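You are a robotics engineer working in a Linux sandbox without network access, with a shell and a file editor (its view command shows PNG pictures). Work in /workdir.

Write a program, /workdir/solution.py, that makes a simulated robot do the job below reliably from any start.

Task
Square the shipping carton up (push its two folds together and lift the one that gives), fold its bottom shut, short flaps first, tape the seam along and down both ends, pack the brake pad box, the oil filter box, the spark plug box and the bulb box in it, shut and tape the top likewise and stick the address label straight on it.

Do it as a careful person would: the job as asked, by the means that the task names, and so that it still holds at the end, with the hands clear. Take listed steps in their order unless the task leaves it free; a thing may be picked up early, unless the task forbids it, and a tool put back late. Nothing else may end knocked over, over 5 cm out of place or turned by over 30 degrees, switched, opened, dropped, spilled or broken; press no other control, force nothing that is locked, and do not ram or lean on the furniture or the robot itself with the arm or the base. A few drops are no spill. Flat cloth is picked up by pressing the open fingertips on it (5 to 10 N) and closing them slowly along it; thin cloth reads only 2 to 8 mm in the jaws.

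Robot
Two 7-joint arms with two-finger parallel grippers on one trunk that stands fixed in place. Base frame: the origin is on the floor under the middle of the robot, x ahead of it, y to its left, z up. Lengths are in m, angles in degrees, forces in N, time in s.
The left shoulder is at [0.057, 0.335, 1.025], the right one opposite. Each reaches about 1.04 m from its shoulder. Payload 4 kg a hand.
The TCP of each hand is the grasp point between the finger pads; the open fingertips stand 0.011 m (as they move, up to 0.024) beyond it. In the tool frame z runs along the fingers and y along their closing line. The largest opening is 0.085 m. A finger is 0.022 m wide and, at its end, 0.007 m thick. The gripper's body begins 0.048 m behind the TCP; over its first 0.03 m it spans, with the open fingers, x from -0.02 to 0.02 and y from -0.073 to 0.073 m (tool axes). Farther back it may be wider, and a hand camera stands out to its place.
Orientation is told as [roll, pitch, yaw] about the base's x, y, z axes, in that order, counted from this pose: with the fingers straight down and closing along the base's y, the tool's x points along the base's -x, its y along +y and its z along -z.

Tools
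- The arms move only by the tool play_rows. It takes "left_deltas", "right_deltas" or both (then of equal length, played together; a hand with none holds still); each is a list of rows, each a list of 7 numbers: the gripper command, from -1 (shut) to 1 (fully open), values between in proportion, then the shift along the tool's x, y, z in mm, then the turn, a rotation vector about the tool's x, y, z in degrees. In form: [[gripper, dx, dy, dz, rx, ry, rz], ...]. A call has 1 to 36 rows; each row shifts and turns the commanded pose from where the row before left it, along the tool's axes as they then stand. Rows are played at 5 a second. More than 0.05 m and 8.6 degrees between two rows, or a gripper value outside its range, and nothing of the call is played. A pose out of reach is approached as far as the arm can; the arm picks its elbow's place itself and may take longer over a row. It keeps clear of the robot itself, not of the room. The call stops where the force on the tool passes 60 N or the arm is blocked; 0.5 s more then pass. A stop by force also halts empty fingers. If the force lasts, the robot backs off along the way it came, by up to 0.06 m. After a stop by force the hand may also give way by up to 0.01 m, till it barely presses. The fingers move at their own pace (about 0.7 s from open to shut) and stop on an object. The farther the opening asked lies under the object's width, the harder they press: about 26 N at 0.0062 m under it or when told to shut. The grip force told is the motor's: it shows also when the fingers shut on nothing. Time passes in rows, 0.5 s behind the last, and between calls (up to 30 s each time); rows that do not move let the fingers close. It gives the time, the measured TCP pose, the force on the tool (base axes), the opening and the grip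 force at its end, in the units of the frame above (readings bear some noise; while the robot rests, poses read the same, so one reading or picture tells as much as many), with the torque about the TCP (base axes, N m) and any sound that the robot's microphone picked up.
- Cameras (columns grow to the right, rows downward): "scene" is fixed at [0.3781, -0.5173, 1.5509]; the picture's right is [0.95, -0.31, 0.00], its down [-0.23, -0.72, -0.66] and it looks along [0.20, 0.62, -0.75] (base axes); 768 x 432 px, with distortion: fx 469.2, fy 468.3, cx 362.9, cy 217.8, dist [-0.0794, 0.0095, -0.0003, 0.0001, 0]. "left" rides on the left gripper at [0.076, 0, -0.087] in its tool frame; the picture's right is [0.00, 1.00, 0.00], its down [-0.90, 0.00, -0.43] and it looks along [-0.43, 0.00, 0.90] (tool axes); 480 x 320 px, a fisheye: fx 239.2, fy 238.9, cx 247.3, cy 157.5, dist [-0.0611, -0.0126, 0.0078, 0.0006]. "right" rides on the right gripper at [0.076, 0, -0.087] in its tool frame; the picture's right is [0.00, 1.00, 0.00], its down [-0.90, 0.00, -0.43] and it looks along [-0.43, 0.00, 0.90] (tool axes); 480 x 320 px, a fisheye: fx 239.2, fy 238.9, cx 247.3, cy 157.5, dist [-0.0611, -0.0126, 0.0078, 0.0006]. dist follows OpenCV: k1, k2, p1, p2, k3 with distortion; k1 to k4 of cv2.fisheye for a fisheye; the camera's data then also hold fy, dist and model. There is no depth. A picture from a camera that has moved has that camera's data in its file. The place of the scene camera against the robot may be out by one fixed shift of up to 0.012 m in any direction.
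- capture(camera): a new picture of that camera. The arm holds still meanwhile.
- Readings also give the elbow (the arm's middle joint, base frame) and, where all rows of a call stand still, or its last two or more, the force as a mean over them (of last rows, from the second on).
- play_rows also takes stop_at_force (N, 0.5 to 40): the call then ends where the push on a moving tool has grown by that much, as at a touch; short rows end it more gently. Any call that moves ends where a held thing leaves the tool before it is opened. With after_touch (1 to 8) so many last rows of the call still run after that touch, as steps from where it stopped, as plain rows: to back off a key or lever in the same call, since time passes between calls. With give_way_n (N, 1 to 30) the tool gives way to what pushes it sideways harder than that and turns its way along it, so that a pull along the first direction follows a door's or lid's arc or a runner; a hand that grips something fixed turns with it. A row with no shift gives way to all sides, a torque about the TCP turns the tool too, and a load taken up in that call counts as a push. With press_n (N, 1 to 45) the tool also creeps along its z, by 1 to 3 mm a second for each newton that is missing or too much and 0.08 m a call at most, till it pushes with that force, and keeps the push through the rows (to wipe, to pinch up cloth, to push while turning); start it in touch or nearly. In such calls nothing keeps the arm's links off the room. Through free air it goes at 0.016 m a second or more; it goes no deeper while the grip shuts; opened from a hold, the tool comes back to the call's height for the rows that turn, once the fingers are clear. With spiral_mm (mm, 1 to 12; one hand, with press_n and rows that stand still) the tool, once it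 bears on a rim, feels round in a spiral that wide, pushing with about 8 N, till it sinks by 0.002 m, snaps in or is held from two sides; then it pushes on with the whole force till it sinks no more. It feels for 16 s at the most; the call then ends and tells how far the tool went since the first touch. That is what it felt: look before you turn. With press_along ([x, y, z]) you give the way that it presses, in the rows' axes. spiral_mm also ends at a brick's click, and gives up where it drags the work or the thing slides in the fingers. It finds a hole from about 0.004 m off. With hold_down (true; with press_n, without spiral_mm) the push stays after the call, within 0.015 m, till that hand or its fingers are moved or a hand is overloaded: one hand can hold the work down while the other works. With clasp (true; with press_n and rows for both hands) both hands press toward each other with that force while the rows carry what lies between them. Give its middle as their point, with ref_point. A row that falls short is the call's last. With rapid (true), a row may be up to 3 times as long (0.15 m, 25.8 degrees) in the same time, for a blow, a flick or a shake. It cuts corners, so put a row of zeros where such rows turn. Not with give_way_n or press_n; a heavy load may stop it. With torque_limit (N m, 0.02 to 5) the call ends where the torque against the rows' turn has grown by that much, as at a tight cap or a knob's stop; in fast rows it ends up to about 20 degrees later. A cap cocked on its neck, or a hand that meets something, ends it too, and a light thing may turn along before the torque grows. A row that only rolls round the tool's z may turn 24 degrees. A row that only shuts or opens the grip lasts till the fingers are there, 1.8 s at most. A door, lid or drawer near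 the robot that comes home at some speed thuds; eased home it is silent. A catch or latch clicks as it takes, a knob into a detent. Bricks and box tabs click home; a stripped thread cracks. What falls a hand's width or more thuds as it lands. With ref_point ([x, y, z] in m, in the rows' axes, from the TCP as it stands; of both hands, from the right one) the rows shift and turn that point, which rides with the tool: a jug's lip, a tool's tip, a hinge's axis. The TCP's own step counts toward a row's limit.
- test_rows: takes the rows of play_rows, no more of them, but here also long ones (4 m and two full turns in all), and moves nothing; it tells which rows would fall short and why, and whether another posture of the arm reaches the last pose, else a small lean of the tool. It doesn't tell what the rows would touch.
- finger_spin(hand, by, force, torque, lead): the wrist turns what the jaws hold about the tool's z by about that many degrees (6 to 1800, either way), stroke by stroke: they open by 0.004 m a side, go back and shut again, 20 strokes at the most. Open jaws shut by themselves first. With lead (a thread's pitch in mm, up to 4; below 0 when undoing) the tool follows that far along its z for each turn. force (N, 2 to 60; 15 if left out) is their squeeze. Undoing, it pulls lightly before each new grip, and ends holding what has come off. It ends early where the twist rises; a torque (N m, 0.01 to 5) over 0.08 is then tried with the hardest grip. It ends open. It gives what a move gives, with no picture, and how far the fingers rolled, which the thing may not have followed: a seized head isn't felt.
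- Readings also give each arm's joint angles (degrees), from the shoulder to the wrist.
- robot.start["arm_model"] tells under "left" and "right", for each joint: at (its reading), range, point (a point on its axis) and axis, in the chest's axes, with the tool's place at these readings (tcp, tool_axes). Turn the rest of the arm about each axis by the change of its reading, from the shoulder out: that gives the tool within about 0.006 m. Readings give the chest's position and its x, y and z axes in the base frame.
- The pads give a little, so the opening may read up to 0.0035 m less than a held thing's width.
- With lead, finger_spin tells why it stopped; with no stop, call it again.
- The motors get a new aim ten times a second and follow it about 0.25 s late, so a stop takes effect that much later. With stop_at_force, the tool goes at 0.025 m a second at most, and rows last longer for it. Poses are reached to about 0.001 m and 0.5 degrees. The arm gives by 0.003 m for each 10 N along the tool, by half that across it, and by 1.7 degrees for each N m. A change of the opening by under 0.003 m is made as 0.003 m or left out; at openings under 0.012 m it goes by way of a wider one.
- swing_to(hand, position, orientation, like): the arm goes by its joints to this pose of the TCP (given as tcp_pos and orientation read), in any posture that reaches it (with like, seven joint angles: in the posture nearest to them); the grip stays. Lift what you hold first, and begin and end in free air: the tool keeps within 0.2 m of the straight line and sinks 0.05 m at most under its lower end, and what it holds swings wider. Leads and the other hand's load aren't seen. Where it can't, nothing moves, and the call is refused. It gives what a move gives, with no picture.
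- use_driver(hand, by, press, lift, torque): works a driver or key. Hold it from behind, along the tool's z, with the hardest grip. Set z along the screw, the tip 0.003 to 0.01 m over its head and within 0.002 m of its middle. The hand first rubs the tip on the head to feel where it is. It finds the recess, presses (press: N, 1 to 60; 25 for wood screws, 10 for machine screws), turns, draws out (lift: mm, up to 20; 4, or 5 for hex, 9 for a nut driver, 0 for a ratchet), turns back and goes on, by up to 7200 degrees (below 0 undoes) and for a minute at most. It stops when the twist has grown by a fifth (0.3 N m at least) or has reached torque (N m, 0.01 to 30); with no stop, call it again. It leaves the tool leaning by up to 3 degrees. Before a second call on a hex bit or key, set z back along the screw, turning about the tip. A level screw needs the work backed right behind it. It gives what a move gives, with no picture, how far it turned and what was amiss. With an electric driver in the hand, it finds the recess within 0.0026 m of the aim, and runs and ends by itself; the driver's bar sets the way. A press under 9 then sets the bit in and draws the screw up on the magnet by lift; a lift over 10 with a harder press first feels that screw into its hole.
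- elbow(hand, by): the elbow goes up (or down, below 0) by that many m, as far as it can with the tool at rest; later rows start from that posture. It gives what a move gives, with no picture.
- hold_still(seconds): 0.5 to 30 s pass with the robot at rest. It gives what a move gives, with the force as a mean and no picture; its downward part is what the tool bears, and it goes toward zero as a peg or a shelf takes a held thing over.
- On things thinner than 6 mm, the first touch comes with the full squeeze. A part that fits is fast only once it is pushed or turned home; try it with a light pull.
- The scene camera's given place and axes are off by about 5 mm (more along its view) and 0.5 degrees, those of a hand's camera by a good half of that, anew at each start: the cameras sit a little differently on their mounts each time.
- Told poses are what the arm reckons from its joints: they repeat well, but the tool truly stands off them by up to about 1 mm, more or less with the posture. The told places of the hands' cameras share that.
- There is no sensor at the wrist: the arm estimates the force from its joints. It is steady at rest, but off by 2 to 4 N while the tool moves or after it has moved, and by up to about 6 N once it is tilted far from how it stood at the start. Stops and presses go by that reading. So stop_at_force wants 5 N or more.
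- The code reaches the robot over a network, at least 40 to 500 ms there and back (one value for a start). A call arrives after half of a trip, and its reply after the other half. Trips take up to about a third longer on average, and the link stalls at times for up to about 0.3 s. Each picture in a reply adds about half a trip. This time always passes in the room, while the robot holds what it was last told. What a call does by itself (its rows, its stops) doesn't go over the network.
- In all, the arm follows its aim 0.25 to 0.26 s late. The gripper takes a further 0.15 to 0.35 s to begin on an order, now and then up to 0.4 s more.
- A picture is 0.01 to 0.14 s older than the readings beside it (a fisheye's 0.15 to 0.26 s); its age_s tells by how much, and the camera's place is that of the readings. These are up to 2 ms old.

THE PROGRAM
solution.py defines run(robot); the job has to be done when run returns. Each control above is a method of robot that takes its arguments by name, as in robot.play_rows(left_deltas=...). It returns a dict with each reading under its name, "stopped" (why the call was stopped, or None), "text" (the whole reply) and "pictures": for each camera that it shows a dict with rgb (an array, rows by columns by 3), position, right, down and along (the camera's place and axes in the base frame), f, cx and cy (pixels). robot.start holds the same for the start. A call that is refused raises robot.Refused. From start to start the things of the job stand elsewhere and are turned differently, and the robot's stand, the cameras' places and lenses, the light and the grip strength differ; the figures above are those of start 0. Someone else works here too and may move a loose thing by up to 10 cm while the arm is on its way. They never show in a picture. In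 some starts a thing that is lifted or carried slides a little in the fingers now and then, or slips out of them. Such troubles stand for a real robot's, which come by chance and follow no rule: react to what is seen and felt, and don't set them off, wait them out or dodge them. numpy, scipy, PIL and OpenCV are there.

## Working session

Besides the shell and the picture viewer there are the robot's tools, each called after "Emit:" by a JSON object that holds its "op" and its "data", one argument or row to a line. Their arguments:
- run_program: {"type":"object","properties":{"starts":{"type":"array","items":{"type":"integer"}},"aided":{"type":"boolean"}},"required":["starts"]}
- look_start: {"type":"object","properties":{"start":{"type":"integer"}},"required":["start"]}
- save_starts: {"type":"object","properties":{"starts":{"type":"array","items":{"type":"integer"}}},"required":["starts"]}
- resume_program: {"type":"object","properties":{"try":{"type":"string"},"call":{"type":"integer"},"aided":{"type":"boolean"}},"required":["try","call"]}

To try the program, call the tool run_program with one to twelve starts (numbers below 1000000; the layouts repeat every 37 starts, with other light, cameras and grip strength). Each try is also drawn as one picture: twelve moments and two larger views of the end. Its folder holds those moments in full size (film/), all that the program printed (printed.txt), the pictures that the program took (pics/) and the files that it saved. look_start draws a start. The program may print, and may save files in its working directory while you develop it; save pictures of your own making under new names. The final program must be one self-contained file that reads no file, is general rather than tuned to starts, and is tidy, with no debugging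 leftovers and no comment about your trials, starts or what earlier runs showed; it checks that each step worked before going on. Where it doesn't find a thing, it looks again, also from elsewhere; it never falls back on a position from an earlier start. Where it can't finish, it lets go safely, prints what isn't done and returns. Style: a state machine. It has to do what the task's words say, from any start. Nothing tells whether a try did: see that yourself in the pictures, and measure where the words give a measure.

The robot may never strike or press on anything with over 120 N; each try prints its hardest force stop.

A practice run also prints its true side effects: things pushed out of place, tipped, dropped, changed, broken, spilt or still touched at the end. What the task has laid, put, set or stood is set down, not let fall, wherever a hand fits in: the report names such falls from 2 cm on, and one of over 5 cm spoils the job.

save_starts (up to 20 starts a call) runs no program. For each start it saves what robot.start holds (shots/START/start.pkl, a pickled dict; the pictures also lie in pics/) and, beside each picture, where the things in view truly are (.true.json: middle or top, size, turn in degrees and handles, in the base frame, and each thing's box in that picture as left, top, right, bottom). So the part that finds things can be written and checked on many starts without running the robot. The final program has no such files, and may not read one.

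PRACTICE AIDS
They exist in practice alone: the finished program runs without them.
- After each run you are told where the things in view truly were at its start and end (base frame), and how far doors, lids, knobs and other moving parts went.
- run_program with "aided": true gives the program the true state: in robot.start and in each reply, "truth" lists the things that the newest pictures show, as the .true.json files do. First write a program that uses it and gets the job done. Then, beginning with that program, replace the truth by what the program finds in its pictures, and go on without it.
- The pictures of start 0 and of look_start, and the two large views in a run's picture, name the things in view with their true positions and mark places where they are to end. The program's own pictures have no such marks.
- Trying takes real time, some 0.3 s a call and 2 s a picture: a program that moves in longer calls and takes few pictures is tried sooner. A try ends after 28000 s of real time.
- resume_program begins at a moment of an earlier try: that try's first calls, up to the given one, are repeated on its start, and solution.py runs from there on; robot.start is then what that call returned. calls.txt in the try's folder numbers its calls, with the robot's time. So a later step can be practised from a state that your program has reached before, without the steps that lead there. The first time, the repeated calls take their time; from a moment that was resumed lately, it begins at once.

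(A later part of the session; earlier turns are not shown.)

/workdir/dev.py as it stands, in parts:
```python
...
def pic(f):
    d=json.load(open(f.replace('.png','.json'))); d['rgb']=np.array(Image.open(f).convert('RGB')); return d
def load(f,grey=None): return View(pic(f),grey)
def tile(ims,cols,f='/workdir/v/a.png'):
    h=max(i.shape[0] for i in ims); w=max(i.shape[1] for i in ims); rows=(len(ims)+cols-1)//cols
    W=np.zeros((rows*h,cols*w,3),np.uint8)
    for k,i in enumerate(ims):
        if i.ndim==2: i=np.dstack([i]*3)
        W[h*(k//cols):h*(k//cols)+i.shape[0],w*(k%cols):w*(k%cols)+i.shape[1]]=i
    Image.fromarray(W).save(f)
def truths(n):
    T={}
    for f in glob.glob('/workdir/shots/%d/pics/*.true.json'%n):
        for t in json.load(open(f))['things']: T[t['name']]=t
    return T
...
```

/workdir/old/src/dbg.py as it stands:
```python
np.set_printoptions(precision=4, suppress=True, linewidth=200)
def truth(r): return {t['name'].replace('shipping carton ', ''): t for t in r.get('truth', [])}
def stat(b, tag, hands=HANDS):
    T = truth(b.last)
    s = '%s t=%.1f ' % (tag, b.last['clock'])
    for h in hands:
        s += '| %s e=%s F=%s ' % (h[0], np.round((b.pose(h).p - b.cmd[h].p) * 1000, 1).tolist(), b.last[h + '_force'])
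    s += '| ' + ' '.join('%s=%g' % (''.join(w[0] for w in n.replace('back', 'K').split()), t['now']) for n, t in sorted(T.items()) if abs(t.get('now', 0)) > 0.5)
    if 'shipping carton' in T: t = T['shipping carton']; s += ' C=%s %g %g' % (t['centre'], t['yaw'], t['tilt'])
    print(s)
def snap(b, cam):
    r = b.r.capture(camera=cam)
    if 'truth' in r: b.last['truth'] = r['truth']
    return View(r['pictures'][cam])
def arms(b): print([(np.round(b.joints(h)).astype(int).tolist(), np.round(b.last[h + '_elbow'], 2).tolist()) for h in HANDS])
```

```bash
cd /workdir; cat src/cam.py src/dbg.py; cat t7.py; cat mk.py
```

```text
# ---------------------------------------------------------------- seeing

HUES = {'brown': (32, 9), 'red': (4, 13), 'yellow': (49, 9), 'green': (130, 22), 'blue': (214, 20)}


def grow(mask, pixels):
    """The mask widened by so many pixels (narrowed, below 0)."""
    kernel = cv2.getStructuringElement(cv2.MORPH_ELLIPSE, (2 * abs(pixels) + 1,) * 2)
    return (cv2.dilate if pixels > 0 else cv2.erode)(mask.astype(np.uint8), kernel) > 0


def blobs(mask, gap=2):
    """The outer contours of a mask whose narrow gaps are closed."""
    closed = grow(grow(mask, gap), -gap).astype(np.uint8)
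    return cv2.findContours(closed, cv2.RETR_EXTERNAL, cv2.CHAIN_APPROX_NONE)[0]


def filled(contours, shape):
    return cv2.drawContours(np.zeros(shape, np.uint8), contours, -1, 1, cv2.FILLED) > 0


def hull(mask):
    return filled([cv2.convexHull(cv2.findNonZero(mask.astype(np.uint8)))], mask.shape) if mask.any() else mask


def at_pixels(image, px, order=0):
    return map_coordinates(image, [px[..., 1], px[..., 0]], order=order, mode='nearest')


class View:
    """A picture of a hand's fisheye camera, taken at the opening w."""

    def __init__(self, picture, grey=None, mount=np.zeros(6), w=OPEN):
        self.rgb = cv2.GaussianBlur(np.asarray(picture['rgb'], np.float32), (0, 0), 0.7) + 1
        self.told = Pose(picture['position'], axes(picture['along'], vec(*picture['right'])))
        self.f, self.c = vec(picture['f'], picture['fy']), vec(picture['cx'], picture['cy'])
        self.dist = vec(*picture['dist'])
        self.mount = mount
        self.grey = self.table_colour() if grey is None else grey
        balanced = (self.rgb / self.grey).astype(np.float32)
        self.hue, self.saturation, self.value = cv2.split(cv2.cvtColor(balanced, cv2.COLOR_RGB2HSV))
        u, v = np.meshgrid(*((np.arange(n) - c) / f for n, c, f in zip(self.hue.shape[::-1], self.c, self.f)))
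        aside = abs(u) + 0.02 - 3.53 * w
        fingers = (v > 0.07 + 0.82 * w) & (aside > 0) & (aside < 0.12 + v + 2 * (OPEN - w) * v) | (v > 0.53)
        self.clear = ~fingers & (np.hypot(u, v) < 0.98)
        self.clear[[0, 1, -2, -1]] = self.clear[:, [0, 1, -2, -1]] = False

    def table_colour(self):
        """The table's grey as this camera shows it; it sets white balance and brightness."""
        spots = np.stack(np.meshgrid(np.linspace(0.5, 0.8, 30), np.linspace(-0.4, 0.45, 80), TABLE), -1)
        px = self.project(spots.reshape(-1, 3))
        rgb = np.stack([at_pixels(plane, px) for plane in cv2.split(self.rgb)], -1)
        rgb = rgb[(rgb.min(1) > 0.5 * np.median(rgb)) & (rgb.max(1) < 1.45 * rgb.min(1))]
        return np.median(rgb / rgb.mean(1, keepdims=True), 0) * np.median(rgb)

    def camera(self, mount=None):
        """The camera's pose, corrected by how it sits on its mount (shift and rotation vector)."""
        mount = self.mount if mount is None else mount
        return self.told @ Pose(mount[:3], cv2.Rodrigues(mount[3:])[0])

    def project(self, points, mount=None):
        q = self.camera(mount).inv() @ points
        r = np.maximum(np.hypot(q[..., 0], q[..., 1]), 1e-9)
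        angle = np.arctan2(r, q[..., 2])
        bent = angle * np.polyval([*self.dist[::-1], 1], np.minimum(angle, 1.3) ** 2)
        return q[..., :2] * (bent / r)[..., None] * self.f + self.c

    def on_level(self, px, z):
        """The points at height z that these pixels show."""
        K = np.array([[self.f[0], 0, self.c[0]], [0, self.f[1], self.c[1]], [0, 0, 1]])
        xy = cv2.fisheye.undistortPoints(np.array(px, float).reshape(-1, 1, 2), K, self.dist).reshape(-1, 2)
        camera = self.camera()
        rays = np.c_[xy, np.ones(len(xy))] @ camera.R.T
        return camera.p + rays * ((z - camera.p[2]) / np.minimum(rays[:, 2:], -1e-3))

    def coloured(self, colour):
        """The pixels of this colour, out to where its strength has fallen by half."""
        if colour == 'white':
            brightest = cv2.dilate(self.value, np.ones((5, 5)))
            darkest = cv2.erode(self.value, np.ones((5, 5)))
            edge = np.minimum((brightest + darkest) / 2, 0.85 * brightest)
            return (self.saturation < 0.17) & (brightest > 1.4) & (self.value > edge)
        hue, width = HUES[colour]
        chroma = self.saturation * self.value * (abs(wrap(self.hue - hue)) < width)
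        strong = (chroma > 0.2) & (self.saturation > 0.16)
        shaded = (chroma > 0.06) & (self.saturation > 0.2) & grow(grow(strong, -1), 10)
        return (strong | shaded) & (chroma > 0.5 * cv2.dilate(chroma, np.ones((5, 5))))

    def pale(self, largest):
        """Print and glare: bright spots of weak colour, up to that many pixels each."""
        mask = (self.value > 1.3) & (self.saturation < 0.4) & ~grow(grow(self.coloured('brown'), -6), 9)
        _, labels, stats, _ = cv2.connectedComponentsWithStats(mask.astype(np.uint8))
        return mask & (stats[:, cv2.CC_STAT_AREA] < largest)[labels]

    def around(self, mask, point, reach):
        """The larger blobs of the mask that lie round a point."""
        found = [blob for blob in blobs(mask) if cv2.contourArea(blob) > 40
                 and np.linalg.norm(self.on_level(blob.mean(0), point[2])[0] - point) < reach]
        least = 0.15 * max(map(cv2.contourArea, found), default=0)
        return filled([blob for blob in found if cv2.contourArea(blob) > least], mask.shape)

    def within(self, point, reach):
        """The pixels that show a level disc round a point."""
        rim = self.project([point + reach * vec(cosd(a), sind(a), 0) for a in range(0, 360, 10)])
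        return filled([np.round(rim).astype(np.int32)], self.hue.shape)

    def patch(self, colour, point, reach):
        return Patch(self, self.around(self.coloured(colour), point, reach))


class Patch:
    """The pixels of a view that are taken to show one thing."""

    def __init__(self, view, mask):
        self.view, self.mask = view, mask
        inside, outside = (cv2.distanceTransform(m.astype(np.uint8), cv2.DIST_L2, 5) for m in (mask, ~mask))
        self.distance = np.clip(np.where(self.mask, 0.5 - inside, outside - 0.5), -99, 99)

    def drawn(self, px, zoom=1):
        """The pixels that faces with these borders cover."""
        canvas = np.zeros(np.multiply(self.mask.shape, zoom), np.uint8)
        for face in np.round(px * zoom * 8).astype(np.int32):
            cv2.fillPoly(canvas, [face], 1, shift=3)
        return canvas > 0

    def on_outline(self, px):
        """Which points of the faces' borders lie on the visible outline of the whole."""
        canvas = self.drawn(px, 2)
        inner = grow(filled(blobs(canvas, 4), canvas.shape), -1)
        return ~at_pixels(inner, 2 * px) & at_pixels(self.view.clear, px)

    def overlap(self, px):
        """How much of the patch and of these faces is common to both."""
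        drawn = self.drawn(px)
        return (drawn & self.mask & self.view.clear).sum() / max(1, ((drawn | self.mask) & self.view.clear).sum())

    def astray(self, faces, play):
        """The share of the patch that lies more than play off these faces; 1 if they should show and do not."""
        drawn, seen = self.drawn(self.view.project(borders(faces))), self.mask & self.view.clear
        if seen.sum() < 0.3 * (drawn & self.view.clear).sum() - 150:
            return 1.0
        distance = np.linalg.norm(faces - self.view.told.p, axis=-1).min()
        return (seen & ~grow(drawn, int(play * self.view.f[0] / distance) + 1)).sum() / (seen.sum() + 300)

    def offset(self, px, z):
        """The level shift that brings the middle of these faces onto the patch's middle."""
        masks = [m & self.view.clear for m in (self.mask, self.drawn(px))]
        if not all(m.any() for m in masks):
            return np.zeros(2)
        seen, drawn = self.view.on_level([np.argwhere(m).mean(0)[::-1] for m in masks], z)
        return (seen - drawn)[:2]


def borders(faces, n=8):
    """Points along the borders of four-cornered faces."""
    f = np.arange(n)[:, None] / n
    return (faces[:, :, None] * (1 - f) + np.roll(faces, -1, 1)[:, :, None] * f).reshape(len(faces), -1, 3)


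def fit_outline(patches, pixels, guess, spread, scales=(8, 2, 1)):
    """Fits a model's outline to the patches' outlines.

    pixels(x) gives the model's borders in each patch's view, spread how far x may stray from the guess.
    Returns x and the share of the outline that matches.
    """
    def misses(u):
        return np.concatenate([at_pixels(patch.distance, px[chosen], 1)
                               for patch, px, chosen in zip(patches, pixels(guess + u * spread), outlines)])

    def cost(u):
        miss = misses(u)
        return np.r_[np.sign(miss) * scale * np.sqrt(np.log1p((miss / scale) ** 2)), u]

    def slopes(u):
        here = cost(u)
        return np.column_stack([(cost(u + step) - here) / 0.004 for step in 0.004 * np.eye(len(u))])

    u = np.zeros(len(guess))
    for scale in scales:
        outlines = [patch.on_outline(px) for patch, px in zip(patches, pixels(guess + u * spread))]
        if sum(chosen.sum() for chosen in outlines) < 20:
            return guess, 0.0
        u = least_squares(cost, u, slopes, max_nfev=12, ftol=1e-3).x
    return guess + u * spread, np.mean(abs(misses(u)) < 2)


def locate(patches, shape, near, yaws, joints=((),), play=()):
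    """Finds a thing that stands level at the height of the pose near.

    shape(*angles) gives its faces; joints lists the likely angles, from which they may stray by play.
    Returns its pose, its angles and how well it matches, from 0 to 1.
    """
    def pixels(x):
        points = level(x[0], x[1], near.p[2], x[2]) @ borders(shape(*x[3:]))
        return [patch.view.project(points) for patch in patches]

    def centred(x):
        for _ in range(2):
            x[:2] += np.mean([patch.offset(px, near.p[2]) for patch, px in zip(patches, pixels(x))], 0)
        return x

    def overlap(x):
        return np.mean([patch.overlap(px) for patch, px in zip(patches, pixels(x))])

    guesses = [np.r_[near.p[:2], near.yaw, angles] for angles in joints]
    guesses += [centred(np.r_[near.p[:2], near.yaw + yaw, angles]) for yaw in yaws for angles in joints]
    fits = [fit_outline(patches, pixels, guess, np.r_[0.05, 0.05, 20, play])
            for guess in sorted(guesses, key=overlap, reverse=True)[:3]]
    x, match = max(((x, share * overlap(x)) for x, share in fits), key=lambda fit: fit[1])
    return level(x[0], x[1], near.p[2], x[2]), x[3:], match


# ================= development only
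import json, inspect, os
np.set_printoptions(precision=3, suppress=True, linewidth=200)
def P4(p): return [round(float(v), 4) for v in (*p.p, p.yaw)]
class Spy:
    def __init__(s, r): s.r = r; s.start = r.start; s.Refused = r.Refused; s.T = {}; s.n = RESUME['call'] if RESUME else 0; s.last = r.start; s.log = open('log.jsonl', 'w'); s.note('start', {}, r.start)
    def tag(s):
        f = inspect.currentframe(); t = []
        while f:
            if isinstance(f.f_locals.get('self'), (Job, Eyes)) and f.f_code.co_name not in ('both', 'come_down', 'go_up', 'find', 'views', 'view', '<listcomp>'): t.append('%s:%d' % (f.f_code.co_name, f.f_lineno))
            f = f.f_back
        return '/'.join(t[::-1])
    def note(s, name, kw, r):
        if 'truth' in r: s.T = {t['name'].replace('shipping carton ', ''): t for t in r['truth']}
        d = {k: v for k, v in r.items() if k not in ('pictures', 'text', 'arm_model')}
        d['tail'] = [l for l in r.get('text', '').split('\n') if not re.match(r'(left|right)(_| joints allow)|clock|chest', l)]
        d.update(n=s.n, name=name, tag=s.tag(), kw=kw)
        s.log.write(json.dumps(d, default=lambda a: np.asarray(a).tolist()) + '\n'); s.log.flush()
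        if name != 'capture': s.last = r
        if r.get('stopped') or 'out of reach' in r.get('text', ''): print('  !', s.n, d['tag'], ' | '.join(d['tail'])[-150:].replace('; the commanded pose is now the measured one', ''), file=OUT)
    def __getattr__(s, name):
        def call(**kw):
            s.n += 1
            try: r = getattr(s.r, name)(**kw)
            except s.Refused as e: s.n -= 1; s.note('refused', kw, s.last); raise
            s.note(name, kw, r); return r
        return call
    def carton(s):
        T = s.T; out = ' '.join('%s=%g' % (''.join(w[0] for w in n.replace('back', 'K').split()), t['now']) for n, t in sorted(T.items()) if abs(t.get('now', 0)) > 0.5 and n not in ('back wall', 'right wall'))
        if 'left wall' in T and 'right wall' in T:
            a, b = vec(*T['left wall']['centre']), vec(*T['right wall']['centre']); out = '%s %.1f ' % (np.round((a + b) / 2, 4).tolist(), np.degrees(np.arctan2(b[0] - a[0], a[1] - b[1]))) + out
        return out
OUT = open('out.txt', 'w', buffering=1)
_find = Eyes.find
def find(self, what, near, stations, fit, *a, **k):
    def fit2(views, near):
        r = fit(views, near); t = next((t for n, t in self.robot.T.items() if what in n and 'feeder' not in n), None)
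        print('   see', self.robot.n, what, P4(r[0]), *[np.round(np.asarray(x, float), 2) for x in r[1:]], '| true', self.robot.carton() if what == 'carton' else t and (t['centre'], t['yaw'], t['tilt'], t.get('handles', '')), file=OUT)
        return r
    return _find(self, what, near, stations, fit2, *a, **k)
Eyes.find = find
def debug(self):
    self.robot.capture(camera='scene'); print('   dbg', self.robot.n, self.robot.carton(), file=OUT)
Eyes.debug = debug
def dump(o):
    if isinstance(o, Pose): return {'Pose': [o.p.tolist(), o.R.tolist(), o.w]}
    if isinstance(o, set): return {'set': list(o)}
    return {'arr': o.tolist()} if isinstance(o, np.ndarray) else o.item()
def undump(d): return Pose(*d['Pose']) if 'Pose' in d else np.array(d['arr']) if 'arr' in d else set(d['set']) if 'set' in d else d
def note_state(job, name):
    r = job.arms.robot
    st = dict(call=r.n, state=name, job={k: v for k, v in vars(job).items() if k not in ('arms', 'eyes')}, eyes=dict(grey=job.eyes.grey, mount=job.eyes.mount),
              arms=dict(aim=job.arms.aim, holding=job.arms.holding), room=job.arms.kin['left'].elbow_limit, model=MODEL)
    open('states.jsonl', 'a').write(json.dumps(st, default=dump) + '\n')
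    print('#', name, 'call', r.n, 't', r.last['clock'], file=OUT)
_astray = Patch.astray
def astray(self, faces, play):
    r = _astray(self, faces, play); print('   astray', SPY.n, round(r, 3), file=OUT); return r
Patch.astray = astray
_fgg = fit_gun_grip
def fit_gun_grip(view, hand):
    g, m = _fgg(view, hand); t = SPY.T.get('red tape gun'); out = ''
    if t:
        I = (hand @ g.inv()).inv(); c, h = I @ t['centre'], I @ t['handles'][0]; out = 'roller err x %.0f z %.0f' % (1000 * (c[0] + 0.1395), 1000 * (c[2] + 1.49 * (c[2] - h[2])))
    print('   grip', SPY.n, (1000 * (g.p - GUN_GRIP.p)).round(1), 'droop %.1f' % -np.degrees(rotvec(g.R @ GUN_GRIP.R.T))[1], round(m, 2), out, 'F', SPY.last['right_grasp_force'], file=OUT)
    return g, m
def logged(name):
    f = getattr(Job, name)
    def state(self):
        note_state(self, name)
        if name == STOP and SPY.n > (RESUME or {}).get('call', 0): return None
        try: return f(self)
        except Trouble as e:
            import traceback; print('TROUBLE', SPY.n, e, [(f.name, f.lineno) for f in traceback.extract_tb(e.__traceback__)][1:4], file=OUT); raise
    state.__name__ = name; setattr(Job, name, state)
for _n in list(vars(Job))[list(vars(Job)).index('survey'):list(vars(Job)).index('recover')]:
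    if len(inspect.signature(getattr(Job, _n)).parameters) == 1: logged(_n)
def run(robot):
    global MODEL, SPY
    MODEL = RESUME['model'] if RESUME else {k: robot.start[k] for k in ('arm_model', 'chest position', 'chest axes')}
    spy = SPY = Spy(robot); spy.start = spy.last = {**robot.start, **MODEL}
    job = Job(spy); state = job.survey
    if RESUME:
        if any(np.linalg.norm(job.arms.pose(h).p - RESUME['arms']['aim'][h].p) > 0.006 for h in SIDE): return print('REPLAY DIVERGED')
        for o, k in ((job, 'job'), (job.eyes, 'eyes'), (job.arms, 'arms')): vars(o).update(RESUME[k])
        job.arms.kin['left'].elbow_limit = RESUME['room']; state = getattr(job, RESUME['state'])
    job.work(state); note_state(job, 'end')
import dry as D
from dry import *
def one(x,lane,yaw,z,droop,gun,n=12,edge=0.425):
    D.N=str(n); os.environ['DROOP']=str(droop); r=Fake(n); r.swings=[]; job=r.job=Job(r); job.survey()
    job.edge=edge; job.lane=lane; job.carton=level(edge+0.11,lane,z); job.eyes.flaps=(50,90,50,90); job.gun=job.gun_home=level(gun[0],gun[1],GUN_HEIGHT,gun[2])@Pose([0.14,-0.05,0])
    job.look(); r.log=[]; r.swings=[]
    try:
        job.place(x-edge,lane,yaw); job.place=lambda *a:0; job.take_gun(); job.tape(); job.leave_seam(); job.put_gun_back()
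    except Trouble as e: return 'FAIL '+str(e)[-18:]
    k=job.arms.kin; sl=sr=0; aa=9; cc=9; hs=0
    for tag,q,P,sw,c in r.log[::2]:
        A={h:armpts(k[h],q[h]) for h in SIDE}; A2={h:np.vstack([A[h],np.linspace(P[h].back(0.15).p,P[h].back(0.05).p,5)]) for h in SIDE}
        aa=min(aa,cKDTree(A2['left']).query(A2['right'])[0].min()); sr=max(sr,k['right'].strain([q['right']])); hs|=sw=='right' and 'right' in c[1]
        if 'right' in c[1] and ('take_gun' in tag or 'put_gun' in tag):
            pts=np.vstack([hp(P['right'])[::5],P['right']@job.grip.inv()@GUNPTS[::3]]); cc=min(cc,clearance(pts,[(job.carton,(0.157,0.227,0.25))]))
    return '%4.1f aa%3.0f c%3.0f %s'%(sr,1000*aa,1000*cc,'SW' if hs else '  ')
if __name__=='__main__':
    for x,lane,yaw,gun in eval(sys.argv[1]):
        print(x,lane,yaw,gun,' | '.join(one(x,lane,yaw,z,d,gun) for z in (0.864,0.79) for d in (0,4,10)),flush=True)
# mk.py [stop=STATE] [from=RUN:CALL] : builds the development solution.py
import sys,json,glob
a=dict(x.split('=') for x in sys.argv[1:])
s=''.join(open('src/%s.py'%f).read() for f in 'base kin arms paths grips cam shapes fits eyes job dbg'.split())
r='None'
if 'from' in a:
    run,call=a['from'].split(':'); L=[l for l in open(glob.glob('runs/%s/**/states.jsonl'%run,recursive=True)[0]) if json.loads(l)['call']==int(call)]
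    r='json.loads(%r, object_hook=undump)'%L[-1]
s+='STOP = %r\nRESUME = %s\n'%(a.get('stop'),r)
if 'extra' in a: s+=open(a['extra']).read()
open('solution.py','w').write(s); compile(s,'solution.py','exec')
```

```bash
cd /workdir; cat dry.py dryeyes.py; cat rep.py; diff old/src_067/job.py src/job.py; diff old/src_067/paths.py src/paths.py; diff old/src_067/arms.py src/arms.py
```

```text
import os; os.environ['OMP_NUM_THREADS']='1'
from dev import *
for _f in ('arms','eyes','job'): exec(open('/workdir/src/%s.py'%_f).read())
exec(open('/workdir/geo.py').read())
import inspect
LAY=json.load(open('layouts.json'))
class Fake:
    class Refused(Exception): pass
    def __init__(s,n):
        s.start=pickle.load(open('shots/%d/start.pkl'%n,'rb')); s.k={h:Kin(s.start,h) for h in SIDE}
        s.q={h:vec(*s.start[h+'_joint angles']) for h in SIDE}; s.t=0; s.log=[]
        s.P={h:Pose(s.start[h+'_tcp_pos'],Rot.from_euler('xyz',s.start[h+'_orientation'],degrees=True).as_matrix()@FINGERS_DOWN,OPEN) for h in SIDE}
    def rep(s):
        r={'stopped':None,'text':'','clock':s.t}
        for h in SIDE:
            r[h+'_tcp_pos']=s.P[h].p; r[h+'_orientation']=Rot.from_matrix(s.P[h].R@FINGERS_DOWN.T).as_euler('xyz',degrees=True); r[h+'_gripper_width']=s.P[h].w; r[h+'_joint angles']=s.q[h]; r[h+'_force']=[0,0,0]; r[h+'_grasp_force']=20
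        return r
    def tag(s):
        f=inspect.currentframe(); t=[]
        while f:
            if isinstance(f.f_locals.get('self'),(Job,Eyes)) and f.f_code.co_name not in('both','come_down','go_up'): t.append('%s:%d'%(f.f_code.co_name,f.f_lineno) if isinstance(f.f_locals.get('self'),Job) else 'look')
            f=f.f_back
        return ('T' if s.job.upright else 'B')+'/'.join(dict.fromkeys(t[::-1]))
    def play_rows(s,left_deltas=None,right_deltas=None,**kw):
        tag=s.tag()
        for i in range(len(left_deltas or right_deltas)):
            for h,d in zip(SIDE,(left_deltas,right_deltas)):
                if d:
                    r=d[i]; assert np.linalg.norm(r[1:4])<=50 and np.linalg.norm(r[4:])<=8.6
                    s.P[h]=s.P[h]@Pose(vec(*r[1:4])/1000,cv2.Rodrigues(np.radians(r[4:]))[0],(r[0]+1)*OPEN/2)
                    q=s.k[h].ik(s.P[h],s.q[h])
                    if q is None: raise Trouble('fake: out of reach')
                    s.q[h]=q
            s.t+=0.2; s.log.append((tag,dict(s.q),dict(s.P),False,s.ctx()))
        s.t+=0.8; return s.rep()
    def swing_to(s,hand,position,orientation,like):
        q0=s.q[hand]; tag=s.tag(); n=int(abs(like-q0).max()/8)+2; w=s.P[hand].w
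        s.swings.append('%s.%s%d'%(tag.split(':')[0],hand[0],abs(like-q0).max()))
        for q in np.linspace(q0,like,n):
            s.q[hand]=q; s.P[hand]=s.k[hand].fk(q)[0].jaws(w); s.t+=0.2; s.log.append((tag,dict(s.q),dict(s.P),hand,s.ctx()))
        return s.rep()
    def ctx(s):
        f=inspect.currentframe(); free=False
        while f: free|=f.f_code.co_name=='reach'; f=f.f_back
        return s.job.carton,dict(s.job.arms.holding),free,getattr(s.job.eyes,'form',None)
    def hold_still(s,seconds): s.t+=seconds; return s.rep()
exec(open('dryeyes.py').read())
def dry(n,verbose=False):
    global N; N=str(n); r=Fake(n); r.swings=[]; job=r.job=Job(r); st=job.survey; err=''
    try:
        seq=[]
        while st:
            seq.append(st.__name__); st=st()
            if len(seq)>60: raise Trouble(seq[-5:])
    except Trouble as e:
        import traceback; err='FAIL %s %s %s'%(job.upright,[(f.name,f.lineno) for f in traceback.extract_tb(e.__traceback__)][1:4],e)
    W={}; r.k=job.arms.kin
    for tag,q,P,sw,(C,hold,free,form) in r.log:
        A={h:armpts(r.k[h],q[h]) for h in SIDE}; A2={h:np.vstack([A[h],np.linspace(P[h].back(0.15).p,P[h].back(0.05).p,5)]) for h in SIDE}
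        d=cKDTree(A2['left']).query(A2['right'])[0].min()
        w=W.setdefault(tag,dict(sl=0,sr=0,aa=9,wall=9,hh=999,sw=9)); w['q']=q
        w['sl']=max(w['sl'],r.k['left'].strain([q['left']])); w['sr']=max(w['sr'],r.k['right'].strain([q['right']])); w['aa']=min(w['aa'],d)
        w['wall']=min(w['wall'],LAY[N]['wall']-max(A['left'][:,1].max()+0.05,(P['left']@hand_points(P['left'].w))[:,1].max()))
        if d<0.2: w['hh']=min(w['hh'],gap(hp(P['left'])[::3],hp(P['right'])[::3]))
        if hold.get('right'): w['hh']=min(w['hh'],gap(P['right']@GUN_GRIP.inv()@GUNPTS[::3],hp(P['left'])[::3]),gap(P['right']@GUN_GRIP.inv()@GUNPTS[::3],A['left'])-48)
        if free and form is not None:
            for h in SIDE:
                if last[h] is P[h]: continue
                pts=np.vstack([hp(P[h])[::7],A[h]-0.045*Z])
                if hold.get(h)=='tape gun': pts=np.vstack([pts,P[h]@GUN_GRIP.inv()@GUNPTS[::5]])
                top=(C@form)[...,2].max()
                w['sw']=min(w['sw'],clearance(pts,[(C.at_height(top-0.2),(0.157 if C.p[2]>0.75 else 0.25,0.227,0.4)),(level(job.edge+0.5,0,0.315),(1,2,1))]))
        last=P
    print('== %d t=%.0f %s swings %s'%(n,r.t,err,len(r.swings)))
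    for i,(tag,w) in enumerate(W.items()):
        if verbose or (i and (w['sl']>6 or w['sr']>6 or w['aa']<0.118 or w['wall']<0.015 or w['hh']<12 or w['sw']<0.02 and 'check_tape' not in tag)):
            print('   %-28s str %.1f %.1f aa %.3f hh %3.0f wall %.3f sw %.3f'%(tag,w['sl'],w['sr'],w['aa'],w['hh'],w['wall'],w['sw']),*([np.round(w['q'][h]).astype(int).tolist() for h in SIDE] if verbose else []))
    return r
if __name__=='__main__':
    for a in sys.argv[1:]: dry(int(a.strip('v')),'v' in a); sys.stdout.flush()
class Dummy:
    def patch(self,*a): return None
gun_patch=box_patch=label_patch=lambda *a: None
def _grasp(self,hand,name,w,width): self.move(**{hand:self.aim[hand].jaws(w)}); self.holding[hand]=self.last=name
Arms.grasp=_grasp
_pause=Arms.pause
def pause(self,s): _pause(self,s); e=self.robot.job.eyes; e.shear=90; e.flaps=(50,90,50,90) if s<10 else (0,0,0,0)
Arms.pause=pause
class Eyes(Eyes):
    shear=2; was=False
    def view(self,h): return Dummy()
    def expect(self,*a): pass
    def survey(self):
        L=LAY[N]; C=level(*L['flat']); flat=level(L['edge']+0.16,C.p[1],TABLE)
        for q in (False,True): self.views(**{hand: surveying(side, flat.p, q) for hand, side in SIDE.items()})
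        return L['edge'],C,level(*L['gun']),level(*L['label']),{k:(level(*v),BOXES[k][1]) for k,v in L['boxes'].items()}
    def find(self,what,near,stations,fit):
        if self.robot.job.upright!=self.was: self.was=True; self.flaps=(0,0,0,0)
        if fit is fit_lying: self.form=lying_shape(self.shear)
        if fit is fit_standing: self.form=carton_shape(self.flaps)
        self.views(**stations(near))
        if getattr(fit,'func',0) is fit_rolled:
            self.form=carton_shape(); return near,{0.79:0,0.86:180}.get(round(near.p[2],2),90)
        return near,([self.shear] if fit is fit_lying else self.flaps if fit is fit_standing else BOXES[what][1] if what in BOXES else False)
    def gun_grip(self): self.flaps=(90,)*4; return GUN_GRIP.turned(Y,-float(os.environ.get('DROOP',0)))
    def taped(self,carton): self.views(**{hand: carton @ facing_end(side) for hand, side in SIDE.items()}); return 1

    def contents(self,carton):
        self.views(**{hand: viewing(side, carton.p) for hand, side in SIDE.items()}); return [self.arms.last]
free_end=lambda *a: HALF_WIDTH/2
_fb=Job.free_box
def free_box(self):
    n,a,b=self.best_way(box_drags,(Pose([self.edge - 0.5, 0, TABLE]), (1, 4, 0.024))); r=_fb(self); self.boxes[n]=(self.boxes[n][0]+(b.p-a.p),self.boxes[n][1]); return r
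Job.free_box=free_box
# rep.py RUNPREFIX : a short report of each try
from dev import *
for f in sorted(glob.glob('runs/%s*'%sys.argv[1])):
    run=f.split('/')[-1]; S=states(run); L=log(run)
    seq=[s['state'] for s in S]; c=Counter(seq)
    print(run,'t',[d['clock'] for d in L if 'clock' in d][-1],'last',seq[-2],{k:v for k,v in c.items() if v!={'lay_out':3,'stand':2,'fold':4,'take_gun':2,'tape':2,'leave_seam':2,'put_gun_back':2,'check_tape':2,'turn_over':2,'take_box':4,'pack_box':4,'check_packed':4}.get(k,1)})
    for l in open(f+'/out.txt'):
        if l.startswith('TROUBLE') or l.startswith('  !') and 'left the tool' not in l: print('   ',l.strip()[:170])
    for d in L:
        h=str(d.get('heard') or '')
        if 'thud' in h: print('    thud',d['n'],d['tag'][-30:])
11c11
<         self.boxes, self.shear, self.skewed, self.upright = {}, 0, 0, False
---
>         self.boxes, self.shear, self.skewed, self.upright, self.on_face = {}, 0, 0, False, False
107,109c107,114
<     def hold_gun_ready(self, grip):
<         way = [self.carton @ gun_at(*station) @ grip for station in TAPE_WAY]
<         self.arms.reach(right=[way[0].at_height(1.17), *way])
---
>     def taping_way(self, grip):
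>         return [self.carton @ gun_at(*station) @ grip for station in TAPE_WAY]
> 
>     def make_ready(self, way):
>         """If the right arm is in no posture to lead the gun along the way, it takes one high over the table."""
>         if self.arms.strain('right', way) > 6:
>             self.go_up(1.17, 'right')
>             self.come_down(1.17, right=way)
133,139c138,143
<     def lift_gun(self):
<         """Picks the gun up. One that has fallen on its face is first taken by its tail and turned over."""
<         self.gun, on_face = self.eyes.gun(self.gun)
<         grip = self.gun @ (by_tail(0, 0) + -0.004 * Z if on_face else GUN_GRIP)
<         self.come_down(0.9, right=[(grip + 0.06 * Z).jaws(0.06), grip, grip.at_height(GUN_ALOFT)])
<         self.eyes.expect('tape gun', gun_patch(self.eyes.view('right'), self.gun), self.gun @ gun_shape(on_face))
<         self.arms.move(right=grip.jaws(0.06), speed=0.06)
---
>     def lift_gun(self, grip, way):
>         """Picks the gun up, in a posture that is fit for the hand's further way."""
>         hand = self.gun @ grip
>         self.come_down(0.9, right=[(hand + 0.06 * Z).jaws(0.06), hand, *way])
>         self.eyes.expect('tape gun', gun_patch(self.eyes.view('right'), self.gun), self.gun @ gun_shape(self.on_face))
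>         self.arms.move(right=hand.jaws(0.06), speed=0.06)
141,149c145,156
<         self.arms.move(right=grip + 0.05 * Z, speed=0.05)
<         self.arms.move(right=grip.at_height(GUN_ALOFT), speed=0.15)
<         if on_face:
<             self.gun = level(0.84, (self.gun_home @ (-0.1 * X))[1], GUN_HEIGHT)
<             way = [self.gun @ by_tail(slope, 180) for slope in range(60, -1, -10)]
<             self.come_down(GUN_ALOFT, right=way)
<             self.arms.move(right=way, speed=0.06)
<             self.let_go_of_gun()
<             raise Trouble('the tape gun had fallen on its face')
---
>         self.arms.move(right=hand + 0.04 * Z, speed=0.05)
> 
>     def turn_gun_over(self):
>         """Lets a gun that has fallen on its face hang by its tail, and lays it down the other way over."""
>         aloft = (self.gun @ by_tail(0, 0)).at_height(GUN_ALOFT)
>         self.lift_gun(by_tail(0, 0) + -0.004 * Z, [aloft])
>         self.arms.move(right=aloft, speed=0.15)
>         gun = level(0.84, (self.gun_home @ (-0.1 * X))[1], GUN_HEIGHT)
>         way = [gun @ by_tail(slope, 180) for slope in range(60, -1, -10)]
>         self.come_down(GUN_ALOFT, right=way)
>         self.arms.move(right=way, speed=0.06)
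>         self.let_go_of_gun()
152,156c159,163
<         self.come_down(GUN_ALOFT, right=[self.gun_home @ GUN_GRIP + 0.1 * Z, self.gun_home @ GUN_GRIP])
<         grip = self.gun_home @ self.eyes.gun_grip()
<         self.arms.move(right=grip + 0.03 * Z, speed=0.08)
<         self.arms.move(right=grip, touch=15)
<         self.gun = self.gun_home
---
>         grip = self.eyes.gun_grip()
>         way = [gun @ grip for gun in low_way(self.arms.aim['right'] @ grip.inv(), self.gun_home)]
>         self.make_ready(way)
>         self.arms.move(right=way, speed=0.1)
>         self.arms.move(right=self.gun_home @ grip, touch=15)
161c168
<         self.go_up(1.0, 'right')
---
>         self.go_up(0.95, 'right')
266c273,280
<         self.lift_gun()
---
>         self.gun, self.on_face = self.eyes.gun(self.gun)
>         way = [gun @ GUN_GRIP for gun in low_way(self.gun, self.carton @ gun_at(*TAPE_WAY[0]))]
>         self.lift_gun(GUN_GRIP, way + self.taping_way(GUN_GRIP) + way[::-1])
>         self.arms.move(right=way, speed=0.1)
>         self.grip = self.eyes.gun_grip()
>         if steps(self.grip, GUN_GRIP, 0.012, 15) > 1:
>             raise Trouble('the tape gun has shifted in the fingers')
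>         self.make_ready(self.taping_way(self.grip))
272,277d285
<         self.hold_gun_ready(GUN_GRIP)
<         grip = self.eyes.gun_grip()
<         if steps(grip, GUN_GRIP, 0.012, 15) > 1:
<             return self.put_gun_back
<         self.hold_gun_ready(grip)
<         self.grip = grip
306,307d313
<         self.grip = None
<         self.go_up(1.17, 'right')
310a317
>         """Sees to it that the tape gun lies as it was found, also if it has slipped out of the fingers."""
313c320,328
<         return self.check_tape
---
>         under_hand = self.gun_home + (self.arms.aim['right'].p - self.gun_home @ GUN_GRIP.p)
>         self.gun, self.on_face = self.eyes.gun(under_hand.at_height(GUN_HEIGHT))
>         if self.on_face:
>             self.turn_gun_over()
>         elif steps(self.gun, self.gun_home, 0.03, 10) > 1:
>             self.lift_gun(GUN_GRIP, [gun @ GUN_GRIP for gun in low_way(self.gun, self.gun_home)])
>         else:
>             return self.check_tape
>         return self.put_gun_back
432,443c447
<         return self.tidy_up
< 
<     def tidy_up(self):
<         """Sees to it that the tape gun lies as it was found, and leaves both hands high over the table."""
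<         self.arms.reach(left=viewing(1, self.carton.p))
<         if 'right' not in self.arms.holding:
<             self.gun, on_face = self.eyes.gun(self.gun)
<             if not on_face and steps(self.gun, self.gun_home, 0.03, 10) == 1:
<                 return None
<             self.lift_gun()
<         self.set_gun_down()
<         return self.tidy_up
---
>         return None
449c453
<         if state == self.tape and self.grip:
---
>         if state in (self.tape, self.leave_seam) and 'right' in self.arms.holding:
454c458
<                 height = 1.17 if self.arms.holding.get(hand) == 'tape gun' else 1.05
---
>                 height = 0 if self.arms.holding.get(hand) == 'tape gun' else 1.05
456c460,462
<         return {self.square: self.check_boxes, self.tape: self.put_gun_back}.get(state, state)
---
>         if state in (self.take_gun, self.tape, self.leave_seam):
>             return self.put_gun_back
>         return self.check_boxes if state == self.square else state
113c113
< GUN_PARTS = [(Pose([-0.147, 0.0335, 0]), (0.294, 0.022, 0.03)),
---
> GUN_PARTS = [(Pose([0, 0, 0]), (0.024, 0.024, 0.058)), (Pose([-0.147, 0.0335, 0]), (0.294, HANDLE, 0.03)),
116a117,122
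> def low_way(start, end):
>     """The gun's way between two poses: close over the table, so that it does not fall far if it slips."""
>     return [gun + (TABLE + 0.04 - min((gun @ part @ cuboid(size))[..., 2].min() for part, size in GUN_PARTS)) * Z
>             for gun in (start, *between(start, end, 8))]
> 
> 
142c148
< TAPE_APPROACH = [(-0.155, 0.075, 0), (-0.15, 0, -12), (-0.14, -0.06, -30)]
---
> TAPE_APPROACH = [(-0.17, -0.048, 0), (-0.14, -0.06, -30)]
150c156
< TAPE_RETURN = [(0.11, 0.068, 50), (0.03, 0.068, 30), (-0.05, 0.068, 5), (-0.13, 0.068, 0)]
---
> TAPE_RETURN = [(0.11, 0.068, 50), (0.03, 0.068, 30), (-0.05, 0.068, 5), (-0.17, 0.068, 0)]
23a24,26
>             for hand in self.holding:
>                 if 'left the tool' in why and hand + ' hand' in why:
>                     raise Trouble(f'the {self.holding.pop(hand)} slipped out of the fingers')
63,66c66
<             if why and 'left the tool' in why:
<                 for hand in [hand for hand in self.holding if hand + ' hand' in why]:
<                     raise Trouble(f'the {self.holding.pop(hand)} slipped out of the fingers')
<                 # Both fingers had merely been pressing on something.
---
>             if why and 'left the tool' in why:  # both fingers had merely been pressing on something
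```

```bash
cd /workdir; cat geo.py dev.py | head -120; python3 - <<'E'
import json
L=json.load(open('layouts.json'))
print(L['0'])
for k,v in L.items(): print(k, round(v['edge'],3), [round(x,3) for x in v['gun']], round(v['wall'],3))
E
cat shots/13/pics/*scene*.true.json | head -c 3000
```

```text
from scipy.spatial import cKDTree
def boxpts(lo,hi,h=0.004):
    lo,hi=np.minimum(lo,hi),np.maximum(lo,hi)
    g=[np.linspace(a,b,max(2,int(np.ceil((b-a)/h))+1)) for a,b in zip(lo,hi)]
    P=np.stack(np.meshgrid(*g,indexing='ij'),-1).reshape(-1,3)
    return P[((np.isclose(P,lo))|(np.isclose(P,hi))).any(1)]
def cylpts(c,r,z0,z1,h=0.004):
    a=np.linspace(0,2*np.pi,int(2*np.pi*r/h)+2); out=[]
    for z in np.linspace(z0,z1,int(abs(z1-z0)/h)+2): out.append(np.c_[c[0]+r*np.cos(a),c[1]+r*np.sin(a),a*0+z])
    for z in (z0,z1):
        for q in np.arange(0,r,h): out.append(np.c_[c[0]+q*np.cos(a),c[1]+q*np.sin(a),a*0+z])
    return np.vstack(out)
_H={}
def handpts(w):
    w=round(w,3)
    if w in _H: return _H[w]
    t=tip_reach(w); d=0.8*(1-w/0.085)
    prof=[(w/2,t-0.04),(w/2,t),(w/2+0.007,t),(w/2+0.009,t-0.03),(w/2+0.028,t-0.045),(w/2+0.031,t-0.051),(0.0356+0.0315*np.cos(d)+0.00376*np.sin(d),-0.0835+0.0315*np.sin(d)-0.00376*np.cos(d)),(0.0375,-0.09)]
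    P=[]
    for (y0,z0),(y1,z1) in zip(prof,prof[1:]):
        for f in np.linspace(0,1,12):
            for x in np.linspace(-1,1,6):
                z=z0+(z1-z0)*f
                for s in (1,-1): P.append([x*(0.011 if z>t-0.04 else 0.014),s*(y0+(y1-y0)*f),z])
    for f in np.linspace(0,1,15):
        for x in np.linspace(-0.02,0.02,9):
            for s in (1,-1): P.append([x,s*(0.008+(w/2+0.002-0.008)*f),-0.0775+(t-0.0445+0.0775)*f])
    P=np.vstack([P,boxpts([-0.025,-0.0375,-0.063],[0.025,0.0375,-0.09]),cylpts((0,0),0.0375,-0.085,-0.15),cylpts((0,0),0.04,-0.15,-0.31,0.006),
      boxpts([0.063,-0.015,-0.083],[0.097,0.015,-0.114]),boxpts([-0.031,-0.015,-0.082],[-0.053,0.015,-0.12]),boxpts([0.037,-0.046,-0.14],[0.07,0.046,-0.165])])
    _H[w]=P; return P
GUNPTS=np.vstack([cylpts((0,0),0.012,-0.029,0.027),cylpts((-0.103,0.0605),0.052,-0.029,0.028),boxpts([-0.294,0.0225,-0.015],[-0.162,0.0445,0.015]),boxpts([-0.165,0.01,-0.029],[-0.01,0.03,-0.026]),boxpts([-0.165,0.02,-0.029],[-0.1,0.08,-0.026]),boxpts([-0.02,0.015,-0.029],[-0.011,0.026,0.025])])
def hp(P): return P@handpts(P.w or 0)
def gap(A,B): return round(float(cKDTree(B).query(A)[0].min())*1000,1)
def armpts(k,q):
    t,P,A=k.fk(q); J=[P[1],P[3],P[5],t.back(0.15).p]
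    return np.vstack([np.linspace(a,b,20) for a,b in zip(J,J[1:])])
for _f in ('base','kin','cam','shapes'): exec(open('/workdir/src/%s.py'%_f).read())
import pickle, json, glob, sys, time
from PIL import Image
np.set_printoptions(precision=4,suppress=True,linewidth=170)
def pic(f):
    d=json.load(open(f.replace('.png','.json'))); d['rgb']=np.array(Image.open(f).convert('RGB')); return d
def load(f,grey=None): return View(pic(f),grey)
def tile(ims,cols,f='/workdir/v/a.png'):
    h=max(i.shape[0] for i in ims); w=max(i.shape[1] for i in ims); rows=(len(ims)+cols-1)//cols
    W=np.zeros((rows*h,cols*w,3),np.uint8)
    for k,i in enumerate(ims):
        if i.ndim==2: i=np.dstack([i]*3)
        W[h*(k//cols):h*(k//cols)+i.shape[0],w*(k%cols):w*(k%cols)+i.shape[1]]=i
    Image.fromarray(W).save(f)
def truths(n):
    T={}
    for f in glob.glob('/workdir/shots/%d/pics/*.true.json'%n):
        for t in json.load(open(f))['things']: T[t['name']]=t
    return T
def overlay(patch,pts):
    im=np.clip(patch.view.rgb,0,255).astype(np.uint8); im[patch.mask&~grow(patch.mask,-1)]=(255,0,255)
    px=patch.view.project(pts)
    for p in px[patch.on_outline(px)]: cv2.circle(im,tuple(np.round(p).astype(int).tolist()),1,(0,255,255),-1)
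    return im
def flat_true(T):
    t=T['shipping carton back wall']; yaw=np.degrees(np.arctan2(-t['axis'][1],-t['axis'][0]))
    if 0:
        d=vec(*T['shipping carton left wall']['centre'])-t['pivot']; yaw=np.degrees(np.arctan2(-d[0],d[1]))
    return level(*t['centre'][:2],TABLE,yaw)@Pose([0.0007,0.075,0])
for _f in ('paths','grips','fits'): exec(open('/workdir/src/%s.py'%_f).read())
def undump(d): return Pose(*d['Pose']) if 'Pose' in d else np.array(d['arr']) if 'arr' in d else d
import functools
@functools.lru_cache(4)
def states(run): return [json.loads(l,object_hook=undump) for l in open('/workdir/runs/%s/states.jsonl'%run)]
import functools
@functools.lru_cache(4)
def log(run): return [json.loads(l) for l in open('/workdir/runs/%s/log.jsonl'%run)]
def shot(run,call):
    """the View of the capture with this call number"""
    caps=[d for d in log(run) if d['name']=='capture']; F=sorted(glob.glob('/workdir/runs/%s/pics/*.png'%run))[-len(caps):]
    i=[d['n'] for d in caps].index(call); cam=caps[i]['kw']['camera']; assert cam in F[i]
    if cam=='scene': return pic(F[i])['rgb']
    e=states(run)[-1]['eyes']; last=[d for d in log(run) if d['n']<call and 'left_tcp_pos' in d][-1]; v=View(pic(F[i]),e['grey'][cam],e['mount'][cam],last[cam+'_gripper_width']); v.hand=hand_pose(last,cam); v.truth={t['name']:t for t in caps[i].get('truth',[])}; return v
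def rgb(run,call):
    v=shot(run,call); return v if isinstance(v,np.ndarray) else v.rgb.clip(0,255).astype(np.uint8)
def hand_pose(d,h): return Pose(d[h+'_tcp_pos'],Rot.from_euler('xyz',d[h+'_orientation'],degrees=True).as_matrix()@FINGERS_DOWN)
{'edge': 0.4280000000000001, 'wall': 0.48800000000000004, 'gun': [0.761049888414121, -0.47508460668638297, 0.769, -3.3434144934926184], 'flat': [0.6120088891922644, -0.04819226944329386, 0.74, 2.330711140044647], 'label': [0.765, 0.247, 0.815, -1.0], 'boxes': {'brake pad box': [0.487, 0.212, 0.755, -76.0], 'oil filter box': [0.533, 0.332, 0.764, -80.0], 'spark plug box': [0.593, 0.217, 0.753, -47.0], 'bulb box': [0.612, 0.365, 0.759, -68.0]}}
0 0.428 [0.761, -0.475, 0.769, -3.343] 0.488
1 0.43 [0.824, -0.533, 0.769, -18.089] 0.496
2 0.428 [0.773, -0.411, 0.769, 26.115] 0.484
3 0.428 [0.77, -0.502, 0.769, -22.166] 0.486
4 0.474 [0.896, -0.373, 0.769, 21.301] 0.504
5 0.434 [0.783, -0.437, 0.769, 0.702] 0.496
6 0.426 [0.776, -0.44, 0.769, 0] 0.532
7 0.476 [0.844, -0.372, 0.769, 25.581] 0.502
8 0.486 [0.812, -0.385, 0.769, -5.522] 0.534
9 0.428 [0.772, -0.495, 0.769, -28.814] 0.494
10 0.428 [0.778, -0.458, 0.769, -3.37] 0.506
11 0.48 [0.815, -0.408, 0.769, 11.954] 0.498
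12 0.428 [0.824, -0.4, 0.769, -4.067] 0.482
13 0.472 [0.874, -0.482, 0.769, 4.397] 0.494
14 0.43 [0.76, -0.503, 0.769, -15.67] 0.498
15 0.48 [0.868, -0.39, 0.769, 2.121] 0.492
16 0.426 [0.74, -0.517, 0.769, -20.148] 0.494
17 0.426 [0.86, -0.276, 0.769, 13.586] 0.604
18 0.428 [0.803, -0.505, 0.769, -8.598] 0.504
19 0.426 [0.849, -0.381, 0.769, 7.77] 0.488
20 0.428 [0.868, -0.397, 0.769, 9.056] 0.484
21 0.426 [0.782, -0.443, 0.769, -17.803] 0.55
22 0.426 [0.789, -0.377, 0.769, 13.792] 0.49
23 0.43 [0.808, -0.363, 0.769, 25.351] 0.5
24 0.428 [0.779, -0.484, 0.769, -18.58] 0.496
25 0.428 [0.778, -0.49, 0.769, 0] 0.502
26 0.428 [0.778, -0.45, 0.769, 0] 0.5
27 0.426 [0.773, -0.511, 0.769, -10.019] 0.498
28 0.43 [0.846, -0.423, 0.769, -13.919] 0.484
29 0.426 [0.784, -0.362, 0.769, 25.387] 0.494
30 0.428 [0.776, -0.466, 0.769, -2.81] 0.502
31 0.426 [0.783, -0.452, 0.769, 0.301] 0.49
32 0.534 [0.891, -0.432, 0.769, 8.484] 0.498
33 0.416 [0.854, -0.327, 0.769, 8.039] 0.56
34 0.426 [0.79, -0.371, 0.769, 6.109] 0.498
35 0.43 [0.769, -0.531, 0.769, -15.859] 0.494
36 0.428 [0.817, -0.332, 0.769, 26.492] 0.484
{"time_s": 0.0, "things": [{"name": "brake pad box", "centre": [0.539, 0.234, 0.755], "size": [0.09, 0.052, 0.03], "yaw": -45.0, "tilt": 0, "foot_top_z": [0.74, 0.77], "box": [277, 188, 324, 223]}, {"name": "shipping carton inside", "top": [0.602, 0.035, 0.818], "size": [0.208, 0.138], "yaw": -94.0}, {"name": "oil filter box", "centre": [0.569, 0.355, 0.764], "size": [0.052, 0.052, 0.048], "yaw": -72.0, "tilt": 0, "foot_top_z": [0.74, 0.788], "box": [290, 154, 320, 186]}, {"name": "spark plug box", "centre": [0.646, 0.238, 0.753], "size": [0.085, 0.026, 0.026], "yaw": -91.0, "tilt": 0, "foot_top_z": [0.74, 0.766], "box": [337, 182, 356, 214]}, {"name": "bulb box", "centre": [0.655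, 0.356, 0.759], "size": [0.07, 0.042, 0.038], "yaw": -89.0, "tilt": 0, "foot_top_z": [0.74, 0.778], "box": [328, 151, 351, 181]}, {"name": "address label", "centre": [0.819, 0.282, 0.815], "size": [0.072, 0.16, 0.0], "yaw": -73.0, "tilt": 0, "foot_top_z": [0.814, 0.816], "box": [376, 140, 448, 173]}, {"name": "shipping carton back bottom flap", "centre": [0.548, -0.112, 0.751], "handles": [[0.516, -0.145, 0.751]], "moves": "turns", "axis": [-0.06, -1.0, 0.0], "pivot": [0.586, -0.114, 0.751], "now": 0.0, "shut_open": [90.0, 0.0], "box": [308, 280, 367, 385]}, {"name": "shipping carton front bottom flap", "centre": [0.558, 0.038, 0.742], "handles": [[0.53, 0.075, 0.742]], "moves": "turns", "axis": [0.06, 1.0, 0.0], "pivot": [0.596, 0.035, 0.742], "now": 0.0, "shut_open": [90.0, 0.0], "box": [302, 235, 347, 313]}, {"name": "shipping carton right bottom flap", "centre": [0.55, -0.147, 0.744], "handles": [[0.521, -0.121, 0.744]], "moves": "turns", "axis": [0.06, 1.0, -0.03], "pivot": [0.588, -0.149, 0.744], "now": -0.0, "shut_open": [90.0, 0.0], "box": [324, 377, 367, 386]}, {"name": "shipping carton left bottom flap", "centre": [0.564, 0.073, 0.748], "handles": [[0.532, 0.051, 0.749]], "moves": "turns", "axis": [-0.06, -1.0, 0.03], "pivot": [0.602, 0.07, 0.748], "now": 0.0, "shut_open": [90.0, 0.0], "box": [303, 230, 348, 283]}, {"name": "door", "centre": [0.051, 0.522, 0.999], "handles": [[0.378, 0.452, 1.02]], "moves": "turns", "axis": [0.0, 0.0, -1.0], "pivot": [-0.342, 0.498, 1.0], "now": 0.0, "shut_open": [0.0, 100.0], "box": [-47, -24, 281, 350]}]}
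```

View /workdir/start0/pics/000_scene.png

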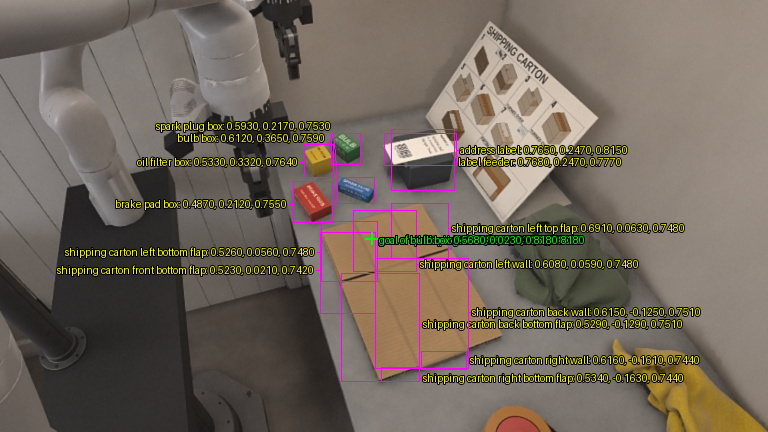

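```bash
cd /workdir; python3 - <<'E'
from dev import *
ims=[]
for n in (13,17,27,32,33,36):
    f=glob.glob('shots/%d/pics/*right.png'%n)[0]; ims.append(pic(f)['rgb'])
tile(ims,3)
names=Counter()
for n in range(37):
    T=truths(n); print(n,[(k,t.get('centre'),t.get('size')) for k,t in T.items() if not k.startswith('shipping') and 'box' not in k and 'label' not in k and 'door' not in k and 'gun' not in k]) if n<6 else 0
E
```

```text
0 []
1 []
2 []
3 []
4 []
5 []
```

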